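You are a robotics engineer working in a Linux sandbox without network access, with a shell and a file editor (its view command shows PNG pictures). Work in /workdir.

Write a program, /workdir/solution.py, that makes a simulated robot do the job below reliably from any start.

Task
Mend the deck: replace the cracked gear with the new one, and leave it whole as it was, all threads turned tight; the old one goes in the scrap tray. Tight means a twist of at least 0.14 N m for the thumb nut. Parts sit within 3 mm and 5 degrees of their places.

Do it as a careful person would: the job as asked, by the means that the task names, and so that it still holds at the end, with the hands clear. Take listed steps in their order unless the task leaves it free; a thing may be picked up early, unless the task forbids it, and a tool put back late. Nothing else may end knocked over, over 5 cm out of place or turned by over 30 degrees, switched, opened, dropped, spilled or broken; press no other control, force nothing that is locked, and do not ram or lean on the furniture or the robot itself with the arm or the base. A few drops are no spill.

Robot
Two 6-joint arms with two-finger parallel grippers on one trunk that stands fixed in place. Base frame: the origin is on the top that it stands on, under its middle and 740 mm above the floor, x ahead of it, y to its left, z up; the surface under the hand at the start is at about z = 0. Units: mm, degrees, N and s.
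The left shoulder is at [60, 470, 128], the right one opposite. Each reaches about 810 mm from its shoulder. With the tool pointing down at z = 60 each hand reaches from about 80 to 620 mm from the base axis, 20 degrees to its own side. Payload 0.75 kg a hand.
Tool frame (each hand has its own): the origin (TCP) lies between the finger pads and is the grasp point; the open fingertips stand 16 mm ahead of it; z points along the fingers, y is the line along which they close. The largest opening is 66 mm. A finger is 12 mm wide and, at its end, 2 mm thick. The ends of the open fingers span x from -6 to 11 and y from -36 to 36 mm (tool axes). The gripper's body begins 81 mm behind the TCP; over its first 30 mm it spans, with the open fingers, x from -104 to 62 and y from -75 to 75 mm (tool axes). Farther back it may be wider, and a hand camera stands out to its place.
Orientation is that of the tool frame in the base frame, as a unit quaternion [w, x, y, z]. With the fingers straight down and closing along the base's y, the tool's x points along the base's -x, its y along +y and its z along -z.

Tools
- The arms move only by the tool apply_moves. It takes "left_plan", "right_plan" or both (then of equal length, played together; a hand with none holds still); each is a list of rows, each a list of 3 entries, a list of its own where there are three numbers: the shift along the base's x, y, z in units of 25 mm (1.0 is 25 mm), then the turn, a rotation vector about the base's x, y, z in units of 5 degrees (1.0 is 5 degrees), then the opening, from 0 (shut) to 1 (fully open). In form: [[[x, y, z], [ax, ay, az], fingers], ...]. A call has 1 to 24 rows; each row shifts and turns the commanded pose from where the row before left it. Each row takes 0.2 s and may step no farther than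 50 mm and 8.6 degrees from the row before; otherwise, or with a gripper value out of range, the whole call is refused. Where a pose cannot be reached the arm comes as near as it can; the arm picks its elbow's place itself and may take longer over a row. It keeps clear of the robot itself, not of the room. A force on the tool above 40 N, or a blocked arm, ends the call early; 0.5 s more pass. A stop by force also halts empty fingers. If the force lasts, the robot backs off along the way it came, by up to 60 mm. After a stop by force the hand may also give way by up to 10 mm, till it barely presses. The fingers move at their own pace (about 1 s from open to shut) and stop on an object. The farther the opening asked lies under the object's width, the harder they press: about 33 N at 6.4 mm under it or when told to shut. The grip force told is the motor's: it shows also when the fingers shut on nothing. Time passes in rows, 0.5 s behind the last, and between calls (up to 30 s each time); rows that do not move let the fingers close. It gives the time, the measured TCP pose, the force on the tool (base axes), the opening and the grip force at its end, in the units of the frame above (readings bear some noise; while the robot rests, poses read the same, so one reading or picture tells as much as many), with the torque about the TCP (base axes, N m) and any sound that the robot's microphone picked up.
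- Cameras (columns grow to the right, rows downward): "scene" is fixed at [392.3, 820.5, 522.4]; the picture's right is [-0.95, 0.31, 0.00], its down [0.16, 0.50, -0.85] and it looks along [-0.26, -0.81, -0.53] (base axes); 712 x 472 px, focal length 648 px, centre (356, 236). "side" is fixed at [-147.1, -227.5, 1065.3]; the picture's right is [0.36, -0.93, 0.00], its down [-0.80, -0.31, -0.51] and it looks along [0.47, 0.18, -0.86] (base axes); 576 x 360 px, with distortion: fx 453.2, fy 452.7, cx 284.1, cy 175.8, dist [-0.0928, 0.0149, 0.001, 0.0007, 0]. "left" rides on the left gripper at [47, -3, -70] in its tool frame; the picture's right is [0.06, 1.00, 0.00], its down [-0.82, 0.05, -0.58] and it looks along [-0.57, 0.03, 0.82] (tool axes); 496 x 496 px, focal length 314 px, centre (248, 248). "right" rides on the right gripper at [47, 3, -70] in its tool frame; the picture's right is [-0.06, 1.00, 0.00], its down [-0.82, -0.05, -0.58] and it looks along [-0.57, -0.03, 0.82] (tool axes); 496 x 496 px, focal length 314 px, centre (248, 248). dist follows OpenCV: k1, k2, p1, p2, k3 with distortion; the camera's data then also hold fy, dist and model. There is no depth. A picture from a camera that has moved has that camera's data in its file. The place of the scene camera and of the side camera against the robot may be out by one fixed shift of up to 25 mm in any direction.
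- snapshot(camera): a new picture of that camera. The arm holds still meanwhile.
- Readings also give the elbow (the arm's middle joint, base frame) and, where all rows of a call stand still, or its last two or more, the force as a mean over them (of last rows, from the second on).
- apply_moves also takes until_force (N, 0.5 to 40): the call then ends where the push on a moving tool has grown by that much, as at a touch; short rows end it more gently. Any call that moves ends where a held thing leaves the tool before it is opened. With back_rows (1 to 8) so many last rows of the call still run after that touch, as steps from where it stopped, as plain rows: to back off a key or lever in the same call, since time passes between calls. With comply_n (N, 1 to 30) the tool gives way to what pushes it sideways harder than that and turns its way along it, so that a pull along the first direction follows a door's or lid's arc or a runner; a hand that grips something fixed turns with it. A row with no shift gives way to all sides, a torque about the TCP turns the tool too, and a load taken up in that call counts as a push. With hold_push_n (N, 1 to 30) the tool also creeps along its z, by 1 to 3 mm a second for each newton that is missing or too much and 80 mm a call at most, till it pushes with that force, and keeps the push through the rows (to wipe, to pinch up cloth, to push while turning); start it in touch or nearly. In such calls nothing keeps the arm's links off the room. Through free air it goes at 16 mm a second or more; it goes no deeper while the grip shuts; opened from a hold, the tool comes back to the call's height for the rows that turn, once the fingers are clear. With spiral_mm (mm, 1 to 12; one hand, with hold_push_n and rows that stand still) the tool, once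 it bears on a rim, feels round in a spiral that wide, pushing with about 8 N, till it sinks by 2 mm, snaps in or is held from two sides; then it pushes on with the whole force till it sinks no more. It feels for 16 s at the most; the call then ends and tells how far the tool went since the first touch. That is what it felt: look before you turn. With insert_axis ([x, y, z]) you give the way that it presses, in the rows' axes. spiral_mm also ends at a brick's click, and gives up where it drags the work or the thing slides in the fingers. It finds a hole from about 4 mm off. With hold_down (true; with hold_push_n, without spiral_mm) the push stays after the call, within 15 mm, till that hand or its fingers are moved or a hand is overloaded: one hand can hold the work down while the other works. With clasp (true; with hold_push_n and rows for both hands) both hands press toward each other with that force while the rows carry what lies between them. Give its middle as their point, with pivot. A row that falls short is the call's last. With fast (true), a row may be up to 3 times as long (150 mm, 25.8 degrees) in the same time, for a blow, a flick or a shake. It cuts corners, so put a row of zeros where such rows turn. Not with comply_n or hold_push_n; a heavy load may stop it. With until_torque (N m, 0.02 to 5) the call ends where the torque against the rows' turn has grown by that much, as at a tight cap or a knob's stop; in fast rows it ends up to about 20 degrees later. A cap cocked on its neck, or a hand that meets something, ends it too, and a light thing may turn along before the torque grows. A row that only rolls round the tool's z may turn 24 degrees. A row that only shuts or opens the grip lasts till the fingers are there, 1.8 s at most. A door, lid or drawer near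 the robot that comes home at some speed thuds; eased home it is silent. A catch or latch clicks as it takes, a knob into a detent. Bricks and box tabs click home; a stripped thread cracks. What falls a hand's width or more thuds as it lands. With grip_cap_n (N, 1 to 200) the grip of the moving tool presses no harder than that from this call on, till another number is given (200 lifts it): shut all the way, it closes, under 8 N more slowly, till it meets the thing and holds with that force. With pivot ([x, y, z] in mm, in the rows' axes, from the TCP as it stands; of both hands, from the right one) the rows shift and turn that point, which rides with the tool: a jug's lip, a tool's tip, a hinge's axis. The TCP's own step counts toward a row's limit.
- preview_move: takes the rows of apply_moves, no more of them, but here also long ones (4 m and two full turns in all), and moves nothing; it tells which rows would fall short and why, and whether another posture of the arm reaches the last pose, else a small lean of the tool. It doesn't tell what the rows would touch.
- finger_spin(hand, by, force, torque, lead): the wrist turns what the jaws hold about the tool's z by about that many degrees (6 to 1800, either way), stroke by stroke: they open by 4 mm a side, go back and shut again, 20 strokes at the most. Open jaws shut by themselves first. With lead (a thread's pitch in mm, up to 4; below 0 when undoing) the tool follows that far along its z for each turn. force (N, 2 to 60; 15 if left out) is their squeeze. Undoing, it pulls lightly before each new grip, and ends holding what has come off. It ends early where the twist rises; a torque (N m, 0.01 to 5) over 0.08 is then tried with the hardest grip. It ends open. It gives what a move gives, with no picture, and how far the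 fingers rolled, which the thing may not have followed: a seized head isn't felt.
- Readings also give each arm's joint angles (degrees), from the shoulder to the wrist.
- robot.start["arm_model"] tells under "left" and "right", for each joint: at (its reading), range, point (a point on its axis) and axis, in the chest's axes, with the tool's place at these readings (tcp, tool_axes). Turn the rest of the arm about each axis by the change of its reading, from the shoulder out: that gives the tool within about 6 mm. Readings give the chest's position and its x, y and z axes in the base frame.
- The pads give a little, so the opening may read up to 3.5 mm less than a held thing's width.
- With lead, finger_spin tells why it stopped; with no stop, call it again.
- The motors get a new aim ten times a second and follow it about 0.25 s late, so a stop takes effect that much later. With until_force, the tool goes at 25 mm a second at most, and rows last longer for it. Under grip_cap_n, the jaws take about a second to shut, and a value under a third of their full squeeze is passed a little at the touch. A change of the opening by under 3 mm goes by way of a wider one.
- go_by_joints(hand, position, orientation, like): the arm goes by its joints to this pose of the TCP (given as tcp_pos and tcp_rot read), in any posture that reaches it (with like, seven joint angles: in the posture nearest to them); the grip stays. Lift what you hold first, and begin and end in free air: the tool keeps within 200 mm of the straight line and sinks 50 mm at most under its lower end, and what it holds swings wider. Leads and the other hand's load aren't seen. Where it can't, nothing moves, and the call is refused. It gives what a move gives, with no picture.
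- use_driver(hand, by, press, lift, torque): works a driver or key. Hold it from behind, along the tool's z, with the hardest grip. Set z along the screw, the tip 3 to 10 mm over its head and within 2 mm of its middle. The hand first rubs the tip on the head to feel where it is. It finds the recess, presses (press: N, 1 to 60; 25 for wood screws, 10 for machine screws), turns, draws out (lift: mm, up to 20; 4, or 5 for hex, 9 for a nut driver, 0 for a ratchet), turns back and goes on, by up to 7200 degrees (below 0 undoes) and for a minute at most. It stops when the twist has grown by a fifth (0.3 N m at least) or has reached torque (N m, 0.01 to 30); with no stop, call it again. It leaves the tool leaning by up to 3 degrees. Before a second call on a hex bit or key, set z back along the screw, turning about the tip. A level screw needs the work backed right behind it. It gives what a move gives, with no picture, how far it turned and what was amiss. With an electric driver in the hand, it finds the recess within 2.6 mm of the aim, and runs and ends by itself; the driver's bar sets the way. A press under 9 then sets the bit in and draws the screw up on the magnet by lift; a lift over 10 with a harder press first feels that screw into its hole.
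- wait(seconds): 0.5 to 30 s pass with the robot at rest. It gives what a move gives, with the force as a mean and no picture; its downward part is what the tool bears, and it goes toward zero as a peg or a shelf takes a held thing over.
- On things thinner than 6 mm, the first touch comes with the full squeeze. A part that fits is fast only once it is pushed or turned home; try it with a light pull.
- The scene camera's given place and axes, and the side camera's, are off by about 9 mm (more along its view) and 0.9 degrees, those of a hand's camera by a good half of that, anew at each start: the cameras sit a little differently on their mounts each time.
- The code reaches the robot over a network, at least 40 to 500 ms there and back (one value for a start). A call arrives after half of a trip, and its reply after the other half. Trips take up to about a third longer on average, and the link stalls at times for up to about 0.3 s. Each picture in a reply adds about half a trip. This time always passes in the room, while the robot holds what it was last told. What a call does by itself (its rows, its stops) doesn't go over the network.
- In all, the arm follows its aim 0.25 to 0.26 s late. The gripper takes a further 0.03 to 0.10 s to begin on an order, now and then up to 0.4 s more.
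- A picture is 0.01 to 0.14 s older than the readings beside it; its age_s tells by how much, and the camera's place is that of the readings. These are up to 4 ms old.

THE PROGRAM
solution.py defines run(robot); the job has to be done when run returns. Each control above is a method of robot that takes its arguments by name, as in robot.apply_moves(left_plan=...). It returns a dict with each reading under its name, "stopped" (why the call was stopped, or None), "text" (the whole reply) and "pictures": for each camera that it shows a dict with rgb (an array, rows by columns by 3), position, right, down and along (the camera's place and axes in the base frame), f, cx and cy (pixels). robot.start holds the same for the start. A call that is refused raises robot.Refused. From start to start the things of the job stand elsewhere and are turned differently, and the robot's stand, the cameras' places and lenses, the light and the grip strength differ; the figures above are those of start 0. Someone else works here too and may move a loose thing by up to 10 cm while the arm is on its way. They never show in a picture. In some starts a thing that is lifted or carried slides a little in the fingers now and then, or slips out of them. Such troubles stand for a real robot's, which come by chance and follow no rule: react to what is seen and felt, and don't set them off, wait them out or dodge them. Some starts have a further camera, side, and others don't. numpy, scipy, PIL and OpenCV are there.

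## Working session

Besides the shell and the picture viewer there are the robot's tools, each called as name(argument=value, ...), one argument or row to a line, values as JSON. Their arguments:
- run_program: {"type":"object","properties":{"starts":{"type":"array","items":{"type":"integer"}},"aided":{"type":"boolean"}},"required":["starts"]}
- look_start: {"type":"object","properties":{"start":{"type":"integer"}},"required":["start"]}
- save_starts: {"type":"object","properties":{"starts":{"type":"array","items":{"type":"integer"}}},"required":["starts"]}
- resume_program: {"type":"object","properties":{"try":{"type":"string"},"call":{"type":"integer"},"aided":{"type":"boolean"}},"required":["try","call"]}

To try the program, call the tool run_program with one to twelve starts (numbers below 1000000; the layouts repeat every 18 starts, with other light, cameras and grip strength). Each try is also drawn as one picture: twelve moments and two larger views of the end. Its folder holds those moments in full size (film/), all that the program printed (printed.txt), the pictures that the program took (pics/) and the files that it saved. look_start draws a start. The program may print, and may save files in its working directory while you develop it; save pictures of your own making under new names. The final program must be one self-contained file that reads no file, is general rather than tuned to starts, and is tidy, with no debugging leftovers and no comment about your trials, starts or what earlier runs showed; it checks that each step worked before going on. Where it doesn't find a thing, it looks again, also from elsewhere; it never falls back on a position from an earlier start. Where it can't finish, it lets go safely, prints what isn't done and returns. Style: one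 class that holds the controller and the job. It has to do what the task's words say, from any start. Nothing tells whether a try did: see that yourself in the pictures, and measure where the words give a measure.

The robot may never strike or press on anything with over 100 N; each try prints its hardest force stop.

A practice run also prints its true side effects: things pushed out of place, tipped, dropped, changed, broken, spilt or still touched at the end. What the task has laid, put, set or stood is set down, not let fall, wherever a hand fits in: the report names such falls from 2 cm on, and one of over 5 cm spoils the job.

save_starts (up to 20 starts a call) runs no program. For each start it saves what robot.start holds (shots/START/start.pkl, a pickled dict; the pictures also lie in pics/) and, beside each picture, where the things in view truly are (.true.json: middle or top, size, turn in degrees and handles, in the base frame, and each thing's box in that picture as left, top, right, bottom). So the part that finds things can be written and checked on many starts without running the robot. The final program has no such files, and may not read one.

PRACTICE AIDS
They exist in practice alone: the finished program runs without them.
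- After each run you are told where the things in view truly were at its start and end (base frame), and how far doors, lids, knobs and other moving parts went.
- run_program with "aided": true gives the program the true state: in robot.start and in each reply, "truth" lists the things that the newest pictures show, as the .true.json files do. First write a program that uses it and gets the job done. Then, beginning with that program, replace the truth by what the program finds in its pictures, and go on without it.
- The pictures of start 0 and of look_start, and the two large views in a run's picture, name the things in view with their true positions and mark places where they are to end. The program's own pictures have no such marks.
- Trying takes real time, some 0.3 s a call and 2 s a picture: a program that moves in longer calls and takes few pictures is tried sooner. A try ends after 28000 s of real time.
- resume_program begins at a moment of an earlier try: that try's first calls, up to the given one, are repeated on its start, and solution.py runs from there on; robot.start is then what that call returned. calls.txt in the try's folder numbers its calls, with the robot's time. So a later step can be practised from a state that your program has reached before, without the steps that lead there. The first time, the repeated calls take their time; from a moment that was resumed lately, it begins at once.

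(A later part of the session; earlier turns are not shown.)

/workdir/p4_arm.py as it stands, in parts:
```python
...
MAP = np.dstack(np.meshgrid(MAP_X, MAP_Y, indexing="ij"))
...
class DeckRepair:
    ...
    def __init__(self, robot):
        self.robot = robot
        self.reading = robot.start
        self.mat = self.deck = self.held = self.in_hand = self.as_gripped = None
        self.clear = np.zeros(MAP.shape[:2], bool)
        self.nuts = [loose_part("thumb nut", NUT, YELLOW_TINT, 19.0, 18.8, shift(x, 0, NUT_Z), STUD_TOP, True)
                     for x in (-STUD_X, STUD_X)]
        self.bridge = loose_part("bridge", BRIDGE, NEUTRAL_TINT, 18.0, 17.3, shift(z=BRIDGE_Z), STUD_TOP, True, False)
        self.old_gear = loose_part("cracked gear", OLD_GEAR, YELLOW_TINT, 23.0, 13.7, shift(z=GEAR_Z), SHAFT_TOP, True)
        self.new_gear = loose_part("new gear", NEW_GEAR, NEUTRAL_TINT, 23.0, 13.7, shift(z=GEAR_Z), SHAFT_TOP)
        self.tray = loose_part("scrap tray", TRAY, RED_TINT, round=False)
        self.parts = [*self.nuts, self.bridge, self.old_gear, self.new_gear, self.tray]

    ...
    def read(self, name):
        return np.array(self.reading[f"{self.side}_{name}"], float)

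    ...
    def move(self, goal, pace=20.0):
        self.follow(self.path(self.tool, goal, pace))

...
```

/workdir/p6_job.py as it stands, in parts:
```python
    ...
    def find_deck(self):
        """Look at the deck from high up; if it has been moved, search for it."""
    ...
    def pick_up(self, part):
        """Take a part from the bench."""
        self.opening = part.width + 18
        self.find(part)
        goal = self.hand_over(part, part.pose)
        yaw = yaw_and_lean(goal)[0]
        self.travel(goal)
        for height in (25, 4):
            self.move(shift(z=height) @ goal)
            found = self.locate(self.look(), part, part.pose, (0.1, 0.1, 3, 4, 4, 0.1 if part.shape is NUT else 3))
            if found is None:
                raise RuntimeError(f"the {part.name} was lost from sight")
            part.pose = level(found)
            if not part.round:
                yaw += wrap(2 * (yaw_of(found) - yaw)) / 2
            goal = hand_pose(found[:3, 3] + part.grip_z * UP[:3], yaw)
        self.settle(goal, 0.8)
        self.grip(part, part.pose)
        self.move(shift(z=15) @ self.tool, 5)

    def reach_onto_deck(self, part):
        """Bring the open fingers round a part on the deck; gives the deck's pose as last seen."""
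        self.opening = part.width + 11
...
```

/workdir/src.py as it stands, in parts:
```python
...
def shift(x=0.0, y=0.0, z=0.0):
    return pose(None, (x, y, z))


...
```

```bash
cd /workdir && sed -n 100,140p p6_job.py; echo ------; cat explib.py exp13.py build.sh devlib.py dbg.py; echo -----; cat p3_vision.py
```

```text
        """Look whether a part sits in its place on the deck."""
        self.travel(hand_pose((self.deck @ part.seat)[:3, 3], self.view_yaw(self.deck @ part.seat)))
        view = self.look()
        deck = self.track_deck(view)
        if deck is None:
            raise RuntimeError("the deck was lost from sight")
        found = self.locate(view, part, deck @ part.seat, (1, 1, 0.5, 0.3, 0.3, 3))
        off = np.full(6, np.inf) if found is None else gap(deck @ part.seat, found)
        part.fitted = bool(norm(off[:3]) < 2.5 and norm(off[3:]) < 3)
        return part.fitted

    # ------------------------------------------------------------ choosing places

    def tall_things(self):
        """The cells under large things other than the deck and the tray."""
        tall = ~self.clear & (norm(MAP - apply(self.deck, [0, 14, 0])[:2], axis=2) > 125)
        if self.tray.pose is not None:
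            tall &= norm(MAP - self.tray.pose[:2, 3], axis=2) > 85
        return cv2.morphologyEx(tall.astype(np.uint8), cv2.MORPH_OPEN, cv2.getStructuringElement(cv2.MORPH_ELLIPSE, (17, 17))) > 0

    def hand_over(self, part, place):
        """The hand's pose for a thing on the bench, turned so that it keeps best clear of what stands around."""
        bearing, grip = self.bearing(place), place[:3, 3] + part.grip_z * UP[:3]
        if part is self.tray:
            return hand_pose(grip, bearing)
        yaws = bearing + np.arange(-150, 151, 15) if part.round else yaw_of(place) + np.array([0, 180])
        depth = clearance(self.tall_things())
        blocked = ~self.clear & (outside(part.shape[0], yaw_of(place), MAP - place[:2, 3]) > 9)

        def cost(yaw):
            ahead, aside = (MAP - place[:2, 3]) @ unit(yaw)[:2], np.abs((MAP - place[:2, 3]) @ unit(yaw + 90)[:2])
            fingers = (ahead > -18) & (ahead < 24) & (aside < 42)
            body = (ahead > -70) & (ahead < 110) & (aside < 80)
            turn = abs(wrap(yaw - bearing))
            return blocked[fingers].sum() + max(0, depth[body].max() - 15) + turn / 30 + 1000 * (turn > WRIST_TURN)

        for yaw in sorted(yaws, key=cost):
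            if self.radius(place) > 200 or self.can_reach(hand_pose(grip, yaw)):
                return hand_pose(grip, yaw)
        raise RuntimeError(f"the {part.name} lies out of reach")

------


import sys,time,pickle,glob,functools,traceback; sys.path.insert(0,'/workdir')
from devlib import Logged
LOG=open('trace.txt','w')
def log(*a): print(*a,file=LOG,flush=True)
def save(j,name):
    j.reading=j.robot.wait(seconds=0.5)
    n=j.robot.count+getattr(j,'base_calls',0)
    pickle.dump({**{k:v for k,v in vars(j).items() if k!='robot'},'base_calls':n},open(f'state_{name}.pkl','wb')); log('== checkpoint',name,'call',n,'t %.0f'%j.reading['time'])
def restore(robot,run):
    now=robot.wait(seconds=0.5)
    for f in sorted(glob.glob(f'/workdir/runs/{run}*/state_*.pkl')):
        d=pickle.load(open(f,'rb')); r=d['reading']
        if 0<now['time']-r['time']<3.0 and norm(np.subtract(r['left_tcp_pos'],now['left_tcp_pos']))<3: break
    else: raise SystemExit('no state')
    j=DeckRepair(robot); new={p.name:p for p in j.parts}; vars(j).update(d); log('restored',f)
    for p in j.parts:
        for k,v in vars(new[p.name]).items():
            if k in ('shape','tint','grip_z','width') or k not in vars(p): setattr(p,k,v)
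    return j
def rep(j,tag,goal=None):
    r=j.reading; log(tag,'t%.0f'%r['time'],'tool',j.tool[:3,3],'' if goal is None else gap(goal,j.tool),'F',r['left_wrist_force'],r['left_wrist_torque'],'w',r['left_gripper_width'],r['left_grasp_force'],r['stopped'] or '')
def tr(j,*names):
    log('   truth',[(t['name'],t.get('centre'),t['yaw'],t['tilt']) for t in j.robot.last_truth if t['name'] in names])
def six(T): return np.r_[T[:3,3],rotvec(T)]
def _s(x):
    if isinstance(x,np.ndarray): return str(six(x) if x.shape==(4,4) and x[2,2]>0 else np.r_[x[:3,3],yaw_and_lean(x)[0]] if x.shape==(4,4) else x)
    if isinstance(x,SimpleNamespace): return getattr(x,'name',None) or ('q%.2f n%d'%(x.quality,x.count) if hasattr(x,'quality') else 'view')
    if isinstance(x,(list,tuple)): return '[%d]'%len(x)
    return '%.2f'%x if isinstance(x,float) else str(x)
def _wrap(name,extra=None):
    f=getattr(DeckRepair,name)
    @functools.wraps(f)
    def g(j,*a,**k):
        c=j.robot.count
        try: r=f(j,*a,**k)
        except RuntimeError as e: log('%4d t%.0f'%(j.robot.count+getattr(j,'base_calls',0),j.reading['time']),name,*map(_s,a),'RAISED',e); raise
        log('%4d t%.0f'%(j.robot.count+getattr(j,'base_calls',0),j.reading['time']),name,*map(_s,a),'->',_s(r),'' if extra is None else extra(j,a,r,j.robot.count-c)); return r
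    setattr(DeckRepair,name,g)
_st=lambda j:'F%s Tz%s w%s'%(j.reading[j.side+'_wrist_force'],j.reading[j.side+'_wrist_torque'][2],j.reading[j.side+'_gripper_width'])
_wrap('settle',lambda j,a,r,n:'n%d miss %s'%(n,gap(j.tool,a[0])))
_wrap('follow',lambda j,a,r,n:'to %s miss %s %s'%(_s(a[0][-1]),gap(j.tool,a[0][-1]),_st(j)))
_wrap('fit_deck',lambda j,a,r,n:gap(j.deck@shift(z=60),a[0].camera@r.M@shift(z=60)))
_wrap('see_held',lambda j,a,r,n:six(FLIP@j.in_hand))
_wrap('stroke',lambda j,a,r,n:str(j.tool[:3,3])+_st(j))
_wrap('step',lambda j,a,r,n:str(j.tool[:3,3])+(' foot %.2f '%j.foot_z if j.held else ' ')+_st(j))
_wrap('on_seat',lambda j,a,r,n:[(t['name'],t['centre'],t['yaw'],t['tilt']) for t in j.robot.last_truth if a[0].name.split()[-1] in t['name']])
_wrap('set_fingers',lambda j,a,r,n:str(j.tool[:3,3])+_st(j)+' g%s'%j.reading['left_grasp_force'])
for _n in ('locate','seek_part','seek_deck','calibrate','free_place','hand_over','can_reach','take_out','insert','pick_up','find_deck','release'): _wrap(_n)
_call=DeckRepair.call
def call(j,control,**k):
    r=_call(j,control,**k)
    x=[l for l in r['text'].split('\n') if not l.startswith(('stops so far','right','chest','left_','time','left joints','truth'))]
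    if r['stopped'] or x: log('   !!',r['stopped'],x)
    return r
DeckRepair.call=call

_attempt=DeckRepair.attempt
def attempt(j,step,*a):
    try: _attempt(j,step,*a)
    except RuntimeError: save(j,'fail'); raise
    j.done=getattr(j,'done',0)+1; save(j,'s%02d'%j.done)
DeckRepair.attempt=attempt
_recover=DeckRepair.recover
def recover(j):
    j.troubles=getattr(j,'troubles',0)+1; save(j,'t%02d'%j.troubles); _recover(j)
    log('   truth',[(t['name'],t['centre'],t['yaw'],t['tilt']) for t in j.robot.last_truth if t['name'] in ('thumb nut','gear','gear bridge','cracked gear','tape deck')])
DeckRepair.recover=recover
def run(robot):
    DeckRepair(Logged(robot)).run()
#!/bin/bash
# build.sh [exp.py] : src.py = program; solution.py = program (+ experiment)
cd /workdir; cat p1_geom.py p2_models.py p3_vision.py p4_arm.py p5_see.py p6_job.py > src.py
if [ -n "$1" ]; then cat src.py explib.py $1 > solution.py; else cp src.py solution.py; fi
python3 -m py_compile solution.py
import numpy as np, time, pickle
from scipy.spatial.transform import Rotation as Rot
np.set_printoptions(precision=2,suppress=True,linewidth=200)
def q2R(q): return Rot.from_quat([q[1],q[2],q[3],q[0]]).as_matrix()
def down(yaw,pitch=0):
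    return Rot.from_euler('z',yaw,degrees=True).as_matrix()@Rot.from_euler('y',pitch,degrees=True).as_matrix()@np.diag([-1.,1,-1])
class Arm:
    def __init__(s,robot,side):
        s.robot=robot; s.side=side; r=s.r=robot.start
        s.p=np.array(r[side+'_tcp_pos']); s.R=q2R(r[side+'_tcp_rot']); s.g=r[side+'_gripper_width']/66 if r[side+'_gripper_width']<65 else 1.0
    def rep(s,tag=''):
        r=s.r;a=s.side
        e=Rot.from_matrix(q2R(r[a+'_tcp_rot'])@s.R.T).as_rotvec(degrees=True)
        print(tag,a[0],'t',r['time'],'cmd',np.round(s.p,1),'err',np.round(np.array(r[a+'_tcp_pos'])-s.p,1),np.round(e,1),'F',r[a+'_wrist_force'],r[a+'_wrist_torque'],'w',r[a+'_gripper_width'],r[a+'_grasp_force'],r['stopped'])
    def go(s,p=None,R=None,g=None,step=25,tail=0,quiet=False,**kw):
        if g is not None: s.g=g
        p=s.p if p is None else np.array(p,float); R=s.R if R is None else R
        d=p-s.p; w=Rot.from_matrix(R@s.R.T).as_rotvec(degrees=True)
        n=int(max(1,np.ceil(np.linalg.norm(d)/step),np.ceil(np.linalg.norm(w)/8)))
        rows=[[list(d/n/25),list(w/n/5),s.g]]*n+[[[0,0,0],[0,0,0],s.g]]*tail
        for i in range(0,len(rows),24):
            s.r=s.robot.apply_moves(**{s.side+'_plan':rows[i:i+24]},**kw)
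            if s.r['stopped']: break
        s.p=p; s.R=R
        if not quiet: s.rep()
        return s.r
    def snap(s):
        return s.robot.snapshot(camera=s.side)

class Logged:
    """records calls and replies to log.pkl"""
    def __init__(s,robot):
        s._r=robot; s.start=robot.start; s.Refused=robot.Refused; s.log=[]; s.count=0; s.last_truth=[]; s.f=open('log.pkl','wb'); s._add('start',{},robot.start)
    def _add(s,n,kw,r):
        import cv2
        r=dict(r); r['pictures']={c:dict(p,rgb=cv2.imencode('.png',p['rgb'])[1]) for c,p in (r.get('pictures') or {}).items()}
        pickle.dump((n,kw,r),s.f); s.f.flush()
    def note(s,**kw): s._add('note',kw,{})
    def __getattr__(s,n):
        f=getattr(s._r,n)
        def g(**kw):
            s.count+=1; r=f(**kw); s._add(n,kw,r); s.last_truth=r.get('truth') or s.last_truth; return r
        return g
def load(run,pics=True):
    import cv2,glob
    d=sorted(glob.glob(f"/workdir/runs/{run}*"))[0]; out=[]
    with open(d+'/log.pkl','rb') as f:
        while True:
            try: e=pickle.load(f)
            except EOFError: break
            if pics:
                for p in e[2]['pictures'].values(): p['rgb']=cv2.imdecode(p['rgb'],1)
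            out.append(e)
    return out
class Kin:
    def __init__(s,start,side):
        m=start['arm_model'][side]; k=[0,1,3,4,5,6]; c=np.array(start['chest position'])
        s.at=np.array(m['at'])[k]; s.pt=np.array(m['point'])[k]+c; s.ax=np.array(m['axis'])[k]; s.ax/=np.linalg.norm(s.ax,axis=1)[:,None]
        s.tcp=np.array(m['tcp'])+c; s.R0=Rot.from_matrix(np.array(m['tool_axes']).T).as_matrix()
    def fk(s,q,jac=False):
        R=np.eye(3); t=np.zeros(3); A=[];P=[]
        for j in range(6):
            A.append(R@s.ax[j]); P.append(R@s.pt[j]+t)
            Rj=Rot.from_rotvec(s.ax[j]*np.radians(q[j]-s.at[j])).as_matrix()
            t=t+R@(s.pt[j]-Rj@s.pt[j]); R=R@Rj
        p=R@s.tcp+t
        if jac:
            A=np.array(A); return p,R@s.R0,np.vstack([np.cross(A,p-np.array(P)).T*np.pi/180,A.T])
        return p,R@s.R0
    def ik(s,p,R,q):
        q=np.array(q,float)
        for i in range(30):
            a,B,J=s.fk(q,True); e=np.r_[p-a,Rot.from_matrix(R@B.T).as_rotvec(degrees=True)]
            if np.abs(e).max()<1e-4: break
            d=np.linalg.solve(J.T@J+1e-6*np.eye(6),J.T@e); q+=d*min(1,20/np.abs(d).max())
        return q
def joints(r,side): return np.array(r[side+'_joint angles'])[[0,1,3,4,5,6]]
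import src,pickle,glob,re; from src import *; from replay import *
def state(run,name):
    R,j,V=views(run,src); vars(j).update(pickle.load(open(sorted(glob.glob(f'/workdir/runs/{run}*/state_{name}.pkl'))[0],'rb')))
    for p in j.parts: p.shape={'thumb nut':NUT,'bridge':BRIDGE,'cracked gear':OLD_GEAR,'new gear':NEW_GEAR,'scrap tray':TRAY}[p.name]
    return R,j,{v.i:v for v in V}
def overlay(v,M,shape,im=None,k=2):
    if im is None: im=cv2.resize((255*(v.image.clip(0,255)/255)**.8).astype(np.uint8)[...,::-1],None,fx=k,fy=k,interpolation=cv2.INTER_CUBIC)
    rows,found,across,w=find_edges(v,M,prism_edges(shape,inv(M)[:3,3]),2); px=project(v,apply(M,rows[:,:3])); miss=((px-found)*across).sum(1)
    for p,m,ww in zip(px,miss,w/rows[:,10]): cv2.circle(im,tuple(((p+.5)*k-.5).round().astype(int)),2,(0,255,0) if abs(m)<1 and ww>.5 else (0,255,255) if abs(m)<1 and ww>0 else (0,0,255),-1)
    return im
def grid(ims,cols,scale=1,out='/tmp/m.png'):
    while len(ims)%cols: ims.append(ims[0]*0)
    im=np.vstack([np.hstack(ims[i:i+cols]) for i in range(0,len(ims),cols)]); cv2.imwrite(out,cv2.resize(im,None,fx=scale,fy=scale,interpolation=cv2.INTER_AREA))
-----
# ---------------------------------------------------------------- fitting shapes to pictures

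def camera_pose(picture):
    axes = np.array([picture["right"], picture["down"], picture["along"]]).T
    return pose(Rotation.from_matrix(axes).as_matrix(), picture["position"])


def make_view(picture):
    rgb = picture["rgb"]
    return SimpleNamespace(image=cv2.GaussianBlur(rgb.astype(np.float32), (0, 0), 0.7), f=picture["f"],
                           centre=np.array([picture["cx"], picture["cy"]]) - 0.5,
                           hidden=np.zeros(rgb.shape[:2], bool))


def project(view, points):
    """Pixels of points that are given in the camera's frame."""
    return points[..., :2] / np.maximum(points[..., 2:], 1) * view.f + view.centre


def sample(image, pixels):
    pixels = pixels.astype(np.float32)
    return cv2.remap(image, pixels[..., 0], pixels[..., 1], cv2.INTER_LINEAR, borderMode=cv2.BORDER_REPLICATE)


def in_sight(view, pixels):
    size = np.array(view.hidden.shape[::-1])
    at = np.clip(pixels.round().astype(int), 0, size - 1)
    return ((pixels > 3) & (pixels < size - 4)).all(-1) & ~view.hidden[at[..., 1], at[..., 0]]


def hidden_by(part, eye, points):
    """Which points lie behind this prism as seen from the eye."""
    planes = np.vstack([np.c_[part.normal, 0 * part.offset], [[0, 0, 1], [0, 0, -1]]])
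    room = np.r_[part.offset + 1.0, part.z1, -part.z0] - planes @ eye
    run = (points - eye) @ planes.T
    t = room / np.where(run == 0, 1e-9, run)
    return np.where(run < 0, t, 0).max(1) < np.minimum(np.where(run >= 0, t, 1).min(1), 0.998)


def prism_edges(parts, eye):
    """The edge samples that the eye sees; rows of point, tangent, tone, length, weight, part and depth of teeth."""
    rows = []
    for k, part in enumerate(parts):
        faces = part.normal @ eye[:2] > part.offset
        for tone, chosen, z in zip(part.tones, (~faces, faces, faces), (part.z1, part.z1, part.z0)):
            if tone is not None:
                one = np.ones(chosen.sum())
                rows.append(np.c_[part.middle[chosen], z * one, part.along[chosen], 0 * one,
                                  np.outer(one, tone), part.length[chosen], part.weight * one, k * one, part.teeth * one])
    rows = np.vstack(rows)
    for k, part in enumerate(parts):
        if part.solid:
            rows = rows[(rows[:, 11] == k) | ~hidden_by(part, eye, rows[:, :3])]
    return rows


def finger_edges(opening):
    rows = []
    for side in (1, -1):
        for a, b, count in FINGER_EDGES:
            a, b = ((np.array(end) + [0, opening / 2, 0]) * [1, side, 1] for end in (a, b))
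            length = norm(b - a)
            for point in np.linspace(a, b, count + 2)[1:-1]:
                rows.append(np.r_[point, side * (b - a) / length, DARK, 1.0, 1.0, 0, 0])
    return np.array(rows)


def find_edges(view, M, rows, reach):
    """Seek each sample's edge across its course, up to reach pixels away."""
    pixels = project(view, apply(M, rows[:, :3]))
    seen = in_sight(view, pixels)
    rows, pixels = rows[seen], pixels[seen]
    if not len(rows):
        return rows, pixels, pixels, np.zeros(0)
    along = project(view, apply(M, rows[:, :3] + 0.1 * rows[:, 3:6])) - pixels
    scale = np.maximum(norm(along, axis=1), 1e-6)
    along /= scale[:, None]
    across = np.c_[-along[:, 1], along[:, 0]]
    steps = np.arange(-reach - 0.5, reach + 0.51, 0.5)
    line = pixels[:, None] + steps[:, None] * across[:, None]
    spread = (np.clip(4 * scale * rows[:, 9], 0.5, 5)[:, None] * along)[:, None]
    width = (np.maximum(5 * scale * rows[:, 12], 0.5)[:, None] * across)[:, None]
    change = sum(sample(view.image, line + k * spread - width) - sample(view.image, line + k * spread + width)
                 for k in (-1, -0.5, 0, 0.5, 1)) / 5
    slope = np.where(rows[:, 6:9].any(1)[:, None], (change * rows[:, None, 6:9]).sum(2), 0.7 * norm(change, axis=2))
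    before, here, after, steps = slope[:, :-2], slope[:, 1:-1], slope[:, 2:], steps[1:-1]
    peak = (here >= before) & (here > after) & (here > 2)
    score = peak * np.sqrt(np.abs(here)) * np.exp(-(steps / reach) ** 2)
    best = np.arange(len(rows)), score.argmax(1)
    bend = np.minimum(before[best] - 2 * here[best] + after[best], -1e-6)
    offset = steps[best[1]] + np.clip(0.25 * (before[best] - after[best]) / bend, -0.5, 0.5)
    weight = rows[:, 10] * peak[best] * np.clip(here[best] / 10, 0, 1)
    return rows, pixels + offset[:, None] * across, across, weight


def fit(view, M, edges, reaches, spread):
    """Fit a pose in the camera's frame to the picture, starting from M.

    edges gives the samples for an eye; spread is how far the pose may turn and shift in its own axes.
    """
    start, prior = M, np.diag(1 / np.square(spread, dtype=float))
    for reach in reaches:
        rows, found, across, weight = find_edges(view, M, edges(inv(M)[:3, 3]), reach)
        if len(rows) < 8:
            return SimpleNamespace(M=start, quality=0.0, count=0, error=np.asarray(spread, float))
        tolerance = max(0.4, reach / 4)
        for _ in range(4):
            seen = apply(M, rows[:, :3])
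            miss = ((project(view, seen) - found) * across).sum(1)
            pull = np.c_[across, -(across * seen[:, :2]).sum(1) / seen[:, 2]] * view.f / seen[:, 2:] @ M[:3, :3]
            J = np.c_[np.radians(np.cross(rows[:, :3], pull)), pull]
            trust = weight / (1 + (miss / tolerance) ** 2) ** 2 / tolerance ** 2
            away = inv(start) @ M
            stiffness = J.T @ (J * trust[:, None]) + prior
            M = M @ nudge(-np.linalg.solve(stiffness, J.T @ (trust * miss) + prior @ np.r_[rotvec(away), away[:3, 3]]))
    good = (np.abs(miss) < 1) * weight
    return SimpleNamespace(M=M, quality=good.sum() / rows[:, 10].sum(), count=good.sum(),
                           error=np.sqrt(np.diag(inv(stiffness))))


def fit_shape(view, M, shape, reaches, spread):
    return fit(view, M, lambda eye: prism_edges(shape, eye), reaches, spread)


def finger_shadow(view, mount, opening):
    """The pixels that the fingers cover."""
    mask = np.zeros(view.hidden.shape, np.uint8)
    outline = np.array([(15.6, 80, -20), (15.6, 17.6, -20), (8.3, 2, 15.8), (8.3, 0, 15.8), (-1.5, 0, 15.8),
                        (-26, 6.8, -52), (-26, 80, -52)]) + [0, opening / 2, 0]
    for side in (1, -1):
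        corners = project(view, apply(inv(mount), outline * [1, side, 1]))
        cv2.fillPoly(mask, [corners.round().astype(np.int32)], 1)
    return cv2.dilate(mask, np.ones((7, 7), np.uint8)) > 0


def shape_shadow(view, M, shape):
    """The pixels that a shape covers at this pose in the camera's frame."""
    mask = np.zeros(view.hidden.shape, np.uint8)
    for part in shape:
        corners = np.vstack([np.c_[part.middle, np.full(len(part.middle), z)] for z in (part.z0, part.z1)])
        cv2.fillConvexPoly(mask, cv2.convexHull(project(view, apply(M, corners)).round().astype(np.int32)), 1)
    return cv2.dilate(mask, np.ones((13, 13), np.uint8)) > 0


def outside(part, yaw, points):
    """How far these points of a level plane lie outside a prism that is turned by yaw."""
    return (points @ (part.normal @ rot([0, 0, yaw])[:2, :2].T).T - part.offset).max(-1)


def square_grid(reach, step):
    return np.dstack(np.meshgrid(*[np.arange(-int(reach / step), int(reach / step) + 1) * step] * 2, indexing="ij"))


def share(mask, zone):
    """For each cell, the share of a zone around it that lies in the mask."""
    return cv2.filter2D(mask.astype(np.float32), -1, (zone / zone.sum()).astype(np.float32), borderType=cv2.BORDER_CONSTANT)


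def chroma(image):
    return np.log((image[..., ::2] + 4) / (image[..., 1:2] + 4))


def from_above(view, xs, ys, z):
    """The picture laid on a level plane (rows along x, columns along y), and where it shows that plane."""
    points = apply(inv(view.camera), np.dstack([*np.meshgrid(xs, ys, indexing="ij"), np.full((len(xs), len(ys)), z)]))
    pixels = project(view, points)
    return sample(view.image, pixels), in_sight(view, pixels) & (points[..., 2] > 20)




def clearance(free):
    """For each cell of a map, how many mm it lies from the nearest one that isn't free."""
    return cv2.distanceTransform(np.pad(free, 1).astype(np.uint8), cv2.DIST_L2, 5)[1:-1, 1:-1] * CELL
```

```bash
cd /workdir && python3 - <<'E'
import re
s=open('p4_arm.py').read()
s=s.replace("""        self.clear = np.zeros(MAP.shape[:2], bool)
""","""        self.clear, self.troubled = np.zeros(MAP.shape[:2], bool), False
""")
open('p4_arm.py','w').write(s)
s=open('p6_job.py').read()
s=s.replace("""        self.move(shift(z=15) @ self.tool, 5)
        self.find_deck()
""","""        self.move(shift(z=15) @ self.tool, 5)
        if self.deck is not None:
            self.find_deck()
""")
open('p6_job.py','w').write(s)
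E
./build.sh exp13.py
```

```text
(no output)
```

run_program(
  starts=[18,19,20,21,22,23,24,25,26],
  aided=true,
)

```text
start 18: the program ran to its end; ended at 416 s after 252 calls; force stops 2, the hardest at 44 N; side effects: none; picture: runs/022_start18/film.png
truly, at the start (base frame, mm): tape deck middle [109.0, 300.0, 34.0], turned -86.0 degrees; reel hub middle [124.0, 322.0, 41.0], turned -86.0 degrees; reel hub middle [126.0, 280.0, 41.0], turned -86.0 degrees; gear middle [361.0, 340.0, 8.0], turned 158.0 degrees; gear bridge middle [95.0, 299.0, 55.0], turned -86.0 degrees; thumb nut middle [91.0, 351.0, 65.0], turned -86.0 degrees; thumb nut middle [99.0, 247.0, 65.0], turned -86.0 degrees; cracked gear middle [95.0, 299.0, 41.0], turned -86.0 degrees; scrap tray top [144.0, 92.0, 4.0], turned 124.0 degrees; leaflet middle [515.0, -255.0, 133.0], turned -90.0 degrees; keypad case middle [246.0, -360.0, 13.0], turned -90.0 degrees; leaflet middle [509.0, 228.0, 133.0], turned -90.0 degrees; switch board middle [246.0, -235.0, 6.0], turned -87.0 degrees; scrap tray middle [144.0, 92.0, 10.0], turned 124.0 degrees
truly, at the end (base frame, mm): tape deck middle [114.0, 266.0, 34.0], turned -85.0 degrees; reel hub middle [128.0, 289.0, 41.0], turned -85.0 degrees; reel hub middle [132.0, 246.0, 41.0], turned -85.0 degrees; gear middle [361.0, 340.0, 8.0], turned 158.0 degrees; gear bridge middle [100.0, 265.0, 55.0], turned -85.0 degrees; thumb nut middle [-3.0, 237.0, 6.0], turned -11.0 degrees; thumb nut middle [203.0, 292.0, 6.0], turned 44.0 degrees; cracked gear middle [100.0, 265.0, 41.0], turned -85.0 degrees; scrap tray top [144.0, 92.0, 4.0], turned 124.0 degrees; scrap tray middle [144.0, 92.0, 10.0], turned 124.0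 degrees; leaflet middle [515.0, -255.0, 133.0], turned -90.0 degrees; keypad case middle [246.0, -360.0, 13.0], turned -90.0 degrees; leaflet middle [509.0, 228.0, 133.0], turned -90.0 degrees; switch board middle [246.0, -235.0, 6.0], turned -87.0 degrees
the arm was stopped (stopped in row 7 (left hand): the force on the tool passed its limit at 40 N (the readings are from after the stop)): trying again
the arm was stopped (stopped in row 7 (left hand): the force on the tool passed its limit at 44 N (the readings are from after the stop)): trying again
the thumb nut slipped out of the fingers: trying again
the thumb nut was lost from sight: trying again
the thumb nut was lost from sight: trying again
the thumb nut was lost from sight: trying again
the thumb nut was lost from sight: trying again
Stopped because the thumb nut was lost from sight. Not done: taking the second nut off, taking the bridge off, scrapping the cracked gear, fitting the new gear, fitting the bridge, putting the first nut on, tightening the first nut, putting the second nut on, tightening the second nut.

start 19: the program ran to its end; ended at 421 s after 269 calls; force stops 0; side effects: td worn is still touched; picture: runs/022_start19/film.png
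truly, at the start (base frame, mm): tape deck middle [214.0, 112.0, 34.0], turned -95.0 degrees; reel hub middle [232.0, 132.0, 41.0], turned -95.0 degrees; reel hub middle [228.0, 90.0, 41.0], turned -95.0 degrees; gear middle [357.0, 209.0, 8.0], turned 46.0 degrees; gear bridge middle [200.0, 114.0, 55.0], turned -95.0 degrees; thumb nut middle [205.0, 165.0, 65.0], turned -95.0 degrees; thumb nut middle [195.0, 62.0, 65.0], turned -95.0 degrees; cracked gear middle [200.0, 114.0, 41.0], turned -95.0 degrees; scrap tray top [300.0, -100.0, 4.0], turned 159.0 degrees; scrap tray middle [300.0, -100.0, 10.0], turned 159.0 degrees; leaflet middle [571.0, 50.0, 133.0], turned -88.0 degrees; top frame middle [296.0, -315.0, 13.0], turned -92.0 degrees
truly, at the end (base frame, mm): tape deck middle [213.0, 114.0, 34.0], turned -96.0 degrees; reel hub middle [231.0, 134.0, 41.0], turned -96.0 degrees; reel hub middle [226.0, 92.0, 41.0], turned -96.0 degrees; gear middle [357.0, 209.0, 8.0], turned 46.0 degrees; gear bridge middle [228.0, 280.0, 5.0], turned -48.0 degrees; thumb nut middle [107.0, 138.0, 6.0], turned 12.0 degrees; thumb nut middle [113.0, 207.0, 6.0], turned 16.0 degrees; cracked gear middle [314.0, 249.0, 185.0], turned -118.0 degrees; scrap tray top [300.0, -100.0, 4.0], turned 159.0 degrees; switch board middle [296.0, -435.0, 6.0], turned -87.0 degrees; keypad case middle [296.0, -560.0, 13.0], turned -90.0 degrees; top frame middle [296.0, -315.0, 13.0], turned -92.0 degrees; leaflet middle [571.0, 50.0, 133.0], turned -88.0 degrees; leaflet middle [565.0, -455.0, 133.0], turned -90.0 degrees; scrap tray middle [300.0, -100.0, 10.0], turned 159.0 degrees
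the scrap tray wasn't found: trying again
the scrap tray wasn't found: trying again
the scrap tray wasn't found: trying again
the scrap tray wasn't found: trying again
the cracked gear slipped out of the fingers: trying again
Stopped because the scrap tray wasn't found. Not done: scrapping the cracked gear, fitting the new gear, fitting the bridge, putting the first nut on, tightening the first nut, putting the second nut on, tightening the second nut.

start 20: the program ran to its end; ended at 566 s after 331 calls; force stops 0; side effects: none; picture: runs/022_start20/film.png
truly, at the start (base frame, mm): tape deck middle [73.0, 222.0, 34.0], turned -38.0 degrees; reel hub middle [66.0, 248.0, 41.0], turned -38.0 degrees; reel hub middle [100.0, 222.0, 41.0], turned -38.0 degrees; gear middle [223.0, 315.0, 8.0], turned -5.0 degrees; gear bridge middle [65.0, 211.0, 55.0], turned -38.0 degrees; thumb nut middle [23.0, 243.0, 65.0], turned -38.0 degrees; thumb nut middle [106.0, 180.0, 65.0], turned -38.0 degrees; cracked gear middle [65.0, 211.0, 41.0], turned -38.0 degrees; scrap tray top [251.0, 150.0, 4.0], turned 164.0 degrees; leaflet middle [440.0, 278.0, 133.0], turned -89.0 degrees; leaflet middle [465.0, -255.0, 133.0], turned -90.0 degrees; keypad case middle [196.0, -360.0, 13.0], turned -90.0 degrees; scrap tray middle [251.0, 150.0, 10.0], turned 164.0 degrees; switch board middle [196.0, -235.0, 6.0], turned -87.0 degrees; top frame middle [196.0, -115.0, 13.0], turned -92.0 degrees
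truly, at the end (base frame, mm): tape deck middle [76.0, 224.0, 34.0], turned -36.0 degrees; reel hub middle [68.0, 250.0, 41.0], turned -36.0 degrees; reel hub middle [102.0, 225.0, 41.0], turned -36.0 degrees; gear middle [223.0, 315.0, 8.0], turned -5.0 degrees; gear bridge middle [59.0, 172.0, 36.0], turned -33.0 degrees; thumb nut middle [155.0, 110.0, 6.0], turned 48.0 degrees; thumb nut middle [213.0, 247.0, 6.0], turned 53.0 degrees; cracked gear middle [67.0, 213.0, 41.0], turned -36.0 degrees; scrap tray top [251.0, 150.0, 4.0], turned 164.0 degrees; leaflet middle [440.0, 278.0, 133.0], turned -89.0 degrees; scrap tray middle [251.0, 150.0, 10.0], turned 164.0 degrees; leaflet middle [465.0, -255.0, 133.0], turned -90.0 degrees; keypad case middle [196.0, -360.0, 13.0], turned -90.0 degrees; switch board middle [196.0, -235.0, 6.0], turned -87.0 degrees; top frame middle [196.0, -115.0, 13.0], turned -92.0 degrees
the deck wasn't seen well enough: trying again
the deck wasn't seen well enough: trying again
the bridge slipped out of the fingers: trying again
the bridge wasn't found: trying again
the bridge wasn't found: trying again
the bridge wasn't found: trying again
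the bridge wasn't found: trying again
Stopped because the bridge wasn't found. Not done: taking the bridge off, scrapping the cracked gear, fitting the new gear, fitting the bridge, putting the first nut on, tightening the first nut, putting the second nut on, tightening the second nut.

start 21: the program ran to its end; ended at 490 s after 268 calls; force stops 0; side effects: none; picture: runs/022_start21/film.png
truly, at the start (base frame, mm): tape deck middle [198.0, 75.0, 34.0], turned -108.0 degrees; reel hub middle [220.0, 90.0, 41.0], turned -108.0 degrees; reel hub middle [206.0, 50.0, 41.0], turned -108.0 degrees; gear middle [403.0, 110.0, 8.0], turned 114.0 degrees; gear bridge middle [185.0, 80.0, 55.0], turned -108.0 degrees; thumb nut middle [201.0, 129.0, 65.0], turned -108.0 degrees; thumb nut middle [168.0, 30.0, 65.0], turned -108.0 degrees; cracked gear middle [185.0, 80.0, 41.0], turned -108.0 degrees; scrap tray top [392.0, -32.0, 4.0], turned 3.0 degrees; scrap tray middle [392.0, -32.0, 10.0], turned 3.0 degrees; leaflet middle [602.0, 61.0, 133.0], turned -98.0 degrees; top frame middle [346.0, -265.0, 13.0], turned -92.0 degrees; switch board middle [346.0, -385.0, 6.0], turned -87.0 degrees
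truly, at the end (base frame, mm): tape deck middle [198.0, 75.0, 34.0], turned -108.0 degrees; reel hub middle [220.0, 90.0, 41.0], turned -108.0 degrees; reel hub middle [206.0, 50.0, 41.0], turned -108.0 degrees; gear middle [403.0, 110.0, 8.0], turned 114.0 degrees; gear bridge middle [237.0, 240.0, 5.0], turned -53.0 degrees; thumb nut middle [99.0, 123.0, 6.0], turned 11.0 degrees; thumb nut middle [123.0, 189.0, 6.0], turned 12.0 degrees; cracked gear middle [115.0, 170.0, 16.0], turned 174.0 degrees; scrap tray top [392.0, -32.0, 4.0], turned 3.0 degrees; keypad case middle [346.0, -510.0, 13.0], turned -90.0 degrees; switch board middle [346.0, -385.0, 6.0], turned -87.0 degrees; top frame middle [346.0, -265.0, 13.0], turned -92.0 degrees; leaflet middle [602.0, 61.0, 133.0], turned -98.0 degrees; scrap tray middle [392.0, -32.0, 10.0], turned 3.0 degrees; leaflet middle [615.0, -405.0, 133.0], turned -90.0 degrees
the scrap tray wasn't found: trying again
the scrap tray wasn't found: trying again
the scrap tray wasn't found: trying again
the cracked gear slipped out of the fingers: trying again
the cracked gear wasn't found: trying again
Stopped because the cracked gear wasn't found. Not done: scrapping the cracked gear, fitting the new gear, fitting the bridge, putting the first nut on, tightening the first nut, putting the second nut on, tightening the second nut.

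start 22: the program ran to its end; ended at 389 s after 214 calls; force stops 0; side effects: td gear is still touched; picture: runs/022_start22/film.png
truly, at the start (base frame, mm): tape deck middle [262.0, 115.0, 34.0], turned -84.0 degrees; reel hub middle [276.0, 138.0, 41.0], turned -84.0 degrees; reel hub middle [281.0, 96.0, 41.0], turned -84.0 degrees; gear middle [380.0, -28.0, 8.0], turned -33.0 degrees; gear bridge middle [249.0, 113.0, 55.0], turned -84.0 degrees; thumb nut middle [243.0, 165.0, 65.0], turned -84.0 degrees; thumb nut middle [254.0, 62.0, 65.0], turned -84.0 degrees; cracked gear middle [249.0, 113.0, 41.0], turned -84.0 degrees; scrap tray top [251.0, -90.0, 4.0], turned -57.0 degrees; scrap tray middle [251.0, -90.0, 10.0], turned -57.0 degrees; leaflet middle [544.0, 139.0, 133.0], turned -91.0 degrees; top frame middle [296.0, -315.0, 13.0], turned -92.0 degrees; switch board middle [296.0, -435.0, 6.0], turned -87.0 degrees
truly, at the end (base frame, mm): tape deck middle [260.0, 118.0, 34.0], turned -84.0 degrees; reel hub middle [274.0, 141.0, 41.0], turned -84.0 degrees; reel hub middle [278.0, 99.0, 41.0], turned -84.0 degrees; gear middle [248.0, 117.0, 177.0], turned 60.0 degrees; gear bridge middle [114.0, 198.0, 5.0], turned -81.0 degrees; thumb nut middle [159.0, 108.0, 6.0], turned 10.0 degrees; thumb nut middle [163.0, 48.0, 6.0], turned 15.0 degrees; cracked gear middle [249.0, -91.0, 12.0], turned -162.0 degrees; scrap tray top [251.0, -90.0, 4.0], turned -57.0 degrees; scrap tray middle [251.0, -90.0, 10.0], turned -57.0 degrees; switch board middle [296.0, -435.0, 6.0], turned -87.0 degrees; leaflet middle [544.0, 139.0, 133.0], turned -91.0 degrees; keypad case middle [296.0, -560.0, 13.0], turned -90.0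 degrees; top frame middle [296.0, -315.0, 13.0], turned -92.0 degrees; leaflet middle [565.0, -455.0, 133.0], turned -90.0 degrees
the new gear isn't seen in the fingers: trying again
the new gear isn't seen in the fingers: trying again
the new gear isn't seen in the fingers: trying again
the new gear isn't seen in the fingers: trying again
the new gear isn't seen in the fingers: trying again
Stopped because the new gear isn't seen in the fingers. Not done: fitting the new gear, fitting the bridge, putting the first nut on, tightening the first nut, putting the second nut on, tightening the second nut.

start 23: the program ran to its end; ended at 926 s after 568 calls; force stops 0; side effects: none; picture: runs/022_start23/film.png
truly, at the start (base frame, mm): tape deck middle [185.0, 102.0, 34.0], turned -35.0 degrees; reel hub middle [177.0, 128.0, 41.0], turned -35.0 degrees; reel hub middle [212.0, 103.0, 41.0], turned -35.0 degrees; gear middle [369.0, 155.0, 8.0], turned -29.0 degrees; gear bridge middle [177.0, 91.0, 55.0], turned -35.0 degrees; thumb nut middle [135.0, 121.0, 65.0], turned -35.0 degrees; thumb nut middle [220.0, 61.0, 65.0], turned -35.0 degrees; cracked gear middle [177.0, 91.0, 41.0], turned -35.0 degrees; scrap tray top [396.0, -6.0, 4.0], turned -131.0 degrees; scrap tray middle [396.0, -6.0, 10.0], turned -131.0 degrees; top frame middle [346.0, -265.0, 13.0], turned -92.0 degrees; leaflet middle [600.0, 127.0, 133.0], turned -91.0 degrees; switch board middle [346.0, -385.0, 6.0], turned -87.0 degrees
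truly, at the end (base frame, mm): tape deck middle [183.0, 139.0, 34.0], turned -51.0 degrees; reel hub middle [183.0, 165.0, 41.0], turned -51.0 degrees; reel hub middle [209.0, 132.0, 41.0], turned -51.0 degrees; gear middle [173.0, 130.0, 41.0], turned 56.0 degrees; gear bridge middle [173.0, 130.0, 55.0], turned -51.0 degrees; thumb nut middle [303.0, 164.0, 6.0], turned 105.0 degrees; thumb nut middle [62.0, 155.0, 6.0], turned 7.0 degrees; cracked gear middle [394.0, -9.0, 12.0], turned -151.0 degrees; scrap tray top [396.0, -6.0, 4.0], turned -131.0 degrees; scrap tray middle [396.0, -6.0, 10.0], turned -131.0 degrees; keypad case middle [346.0, -510.0, 13.0], turned -90.0 degrees; switch board middle [346.0, -385.0, 6.0], turned -87.0 degrees; leaflet middle [600.0, 127.0, 133.0], turned -91.0 degrees; top frame middle [346.0, -265.0, 13.0], turned -92.0 degrees; leaflet middle [615.0, -405.0, 133.0], turned -90.0 degrees
the scrap tray wasn't found: trying again
the cracked gear slipped out of the fingers: trying again
the scrap tray wasn't found: trying again
the thumb nut has to be gripped anew: trying again
the thumb nut was lost from sight: trying again
the thumb nut has to be gripped anew: trying again
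the hand didn't get to its place: trying again
the thumb nut has to be gripped anew: trying again
Stopped because the thumb nut has to be gripped anew. Not done: putting the first nut on, tightening the first nut, putting the second nut on, tightening the second nut.

start 24: the program ran to its end; ended at 906 s after 597 calls; force stops 0; side effects: none; picture: runs/022_start24/film.png
truly, at the start (base frame, mm): tape deck middle [406.0, 32.0, 34.0], turned -113.0 degrees; reel hub middle [429.0, 45.0, 41.0], turned -113.0 degrees; reel hub middle [413.0, 6.0, 41.0], turned -113.0 degrees; gear middle [364.0, 222.0, 8.0], turned 120.0 degrees; gear bridge middle [393.0, 37.0, 55.0], turned -113.0 degrees; thumb nut middle [413.0, 85.0, 65.0], turned -113.0 degrees; thumb nut middle [373.0, -11.0, 65.0], turned -113.0 degrees; cracked gear middle [393.0, 37.0, 41.0], turned -113.0 degrees; scrap tray top [198.0, 27.0, 4.0], turned -74.0 degrees; top frame middle [346.0, -265.0, 13.0], turned -92.0 degrees; scrap tray middle [198.0, 27.0, 10.0], turned -74.0 degrees; leaflet middle [631.0, 85.0, 133.0], turned -91.0 degrees; switch board middle [346.0, -385.0, 6.0], turned -87.0 degrees; leaflet middle [615.0, -405.0, 133.0], turned -90.0 degrees
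truly, at the end (base frame, mm): tape deck middle [378.0, 68.0, 34.0], turned -112.0 degrees; reel hub middle [401.0, 82.0, 41.0], turned -113.0 degrees; reel hub middle [384.0, 43.0, 41.0], turned -112.0 degrees; gear middle [365.0, 74.0, 41.0], turned 138.0 degrees; gear bridge middle [199.0, 193.0, 5.0], turned -63.0 degrees; thumb nut middle [272.0, 125.0, 6.0], turned 37.0 degrees; thumb nut middle [302.0, 187.0, 6.0], turned 43.0 degrees; cracked gear middle [198.0, 30.0, 12.0], turned -163.0 degrees; scrap tray top [198.0, 27.0, 4.0], turned -74.0 degrees; keypad case middle [346.0, -510.0, 13.0], turned -90.0 degrees; switch board middle [346.0, -385.0, 6.0], turned -87.0 degrees; scrap tray middle [198.0, 27.0, 10.0], turned -74.0 degrees; top frame middle [346.0, -265.0, 13.0], turned -92.0 degrees; leaflet middle [631.0, 85.0, 133.0], turned -91.0 degrees; leaflet middle [615.0, -405.0, 133.0], turned -90.0 degrees
the bridge wasn't found: trying again
the bridge wasn't found: trying again
the bridge wasn't found: trying again
the bridge wasn't found: trying again
the bridge wasn't found: trying again
Stopped because the bridge wasn't found. Not done: fitting the bridge, putting the first nut on, tightening the first nut, putting the second nut on, tightening the second nut.

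start 25: the program ran to its end; ended at 727 s after 517 calls; force stops 0; side effects: td worn is still touched; picture: runs/022_start25/film.png
truly, at the start (base frame, mm): tape deck middle [234.0, 82.0, 34.0], turned -63.0 degrees; reel hub middle [239.0, 108.0, 41.0], turned -63.0 degrees; reel hub middle [258.0, 70.0, 41.0], turned -63.0 degrees; gear middle [400.0, 104.0, 8.0], turned 10.0 degrees; gear bridge middle [222.0, 76.0, 55.0], turned -63.0 degrees; thumb nut middle [198.0, 122.0, 65.0], turned -63.0 degrees; thumb nut middle [246.0, 29.0, 65.0], turned -63.0 degrees; cracked gear middle [222.0, 76.0, 41.0], turned -63.0 degrees; scrap tray top [277.0, 253.0, 4.0], turned 79.0 degrees; top frame middle [296.0, -215.0, 13.0], turned -92.0 degrees; scrap tray middle [277.0, 253.0, 10.0], turned 79.0 degrees; leaflet middle [565.0, 140.0, 133.0], turned -90.0 degrees; switch board middle [296.0, -335.0, 6.0], turned -87.0 degrees; leaflet middle [565.0, -355.0, 133.0], turned -90.0 degrees
truly, at the end (base frame, mm): tape deck middle [234.0, 86.0, 34.0], turned -64.0 degrees; reel hub middle [238.0, 111.0, 41.0], turned -64.0 degrees; reel hub middle [257.0, 73.0, 41.0], turned -64.0 degrees; gear middle [400.0, 104.0, 8.0], turned 10.0 degrees; gear bridge middle [64.0, 147.0, 5.0], turned -89.0 degrees; thumb nut middle [332.0, 132.0, 6.0], turned 40.0 degrees; thumb nut middle [159.0, 192.0, 6.0], turned 22.0 degrees; cracked gear middle [319.0, 255.0, 186.0], turned -129.0 degrees; scrap tray top [277.0, 253.0, 4.0], turned 79.0 degrees; scrap tray middle [277.0, 253.0, 10.0], turned 79.0 degrees; leaflet middle [565.0, 140.0, 133.0], turned -90.0 degrees; keypad case middle [296.0, -460.0, 13.0], turned -90.0 degrees; switch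 board middle [296.0, -335.0, 6.0], turned -87.0 degrees; top frame middle [296.0, -215.0, 13.0], turned -92.0 degrees; leaflet middle [565.0, -355.0, 133.0], turned -90.0 degrees
the scrap tray wasn't found: trying again
the scrap tray wasn't found: trying again
the scrap tray wasn't found: trying again
the scrap tray wasn't found: trying again
the scrap tray wasn't found: trying again
Stopped because the scrap tray wasn't found. Not done: scrapping the cracked gear, fitting the new gear, fitting the bridge, putting the first nut on, tightening the first nut, putting the second nut on, tightening the second nut.

start 26: the program ran to its end; ended at 554 s after 260 calls; force stops 0; side effects: td worn is still touched; picture: runs/022_start26/film.png
truly, at the start (base frame, mm): tape deck middle [291.0, 120.0, 34.0], turned -139.0 degrees; reel hub middle [318.0, 122.0, 41.0], turned -139.0 degrees; reel hub middle [286.0, 94.0, 41.0], turned -139.0 degrees; gear middle [444.0, 166.0, 8.0], turned 31.0 degrees; gear bridge middle [282.0, 131.0, 55.0], turned -139.0 degrees; thumb nut middle [321.0, 165.0, 65.0], turned -139.0 degrees; thumb nut middle [243.0, 96.0, 65.0], turned -139.0 degrees; cracked gear middle [282.0, 131.0, 41.0], turned -139.0 degrees; scrap tray top [335.0, -122.0, 4.0], turned -107.0 degrees; scrap tray middle [335.0, -122.0, 10.0], turned -107.0 degrees; top frame middle [346.0, -265.0, 13.0], turned -92.0 degrees; leaflet middle [603.0, 68.0, 133.0], turned -88.0 degrees; switch board middle [346.0, -385.0, 6.0], turned -87.0 degrees; ball top middle [294.0, 760.0, 23.0], turned 90.0 degrees
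truly, at the end (base frame, mm): tape deck middle [291.0, 121.0, 34.0], turned -139.0 degrees; reel hub middle [318.0, 123.0, 41.0], turned -139.0 degrees; reel hub middle [286.0, 95.0, 41.0], turned -139.0 degrees; gear middle [444.0, 166.0, 8.0], turned 31.0 degrees; gear bridge middle [276.0, 295.0, 5.0], turned -39.0 degrees; thumb nut middle [225.0, 207.0, 6.0], turned 33.0 degrees; thumb nut middle [175.0, 166.0, 6.0], turned 24.0 degrees; cracked gear middle [322.0, 259.0, 184.0], turned -129.0 degrees; scrap tray top [335.0, -122.0, 4.0], turned -107.0 degrees; keypad case middle [346.0, -510.0, 13.0], turned -90.0 degrees; switch board middle [346.0, -385.0, 6.0], turned -87.0 degrees; leaflet middle [603.0, 68.0, 133.0], turned -88.0 degrees; top frame middle [346.0, -265.0, 13.0], turned -92.0 degrees; leaflet middle [615.0, -405.0, 133.0], turned -90.0 degrees; scrap tray middle [335.0, -122.0, 10.0], turned -107.0 degrees
the scrap tray wasn't found: trying again
the scrap tray wasn't found: trying again
the scrap tray wasn't found: trying again
the scrap tray wasn't found: trying again
the scrap tray wasn't found: trying again
Stopped because the scrap tray wasn't found. Not done: scrapping the cracked gear, fitting the new gear, fitting the bridge, putting the first nut on, tightening the first nut, putting the second nut on, tightening the second nut.
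```

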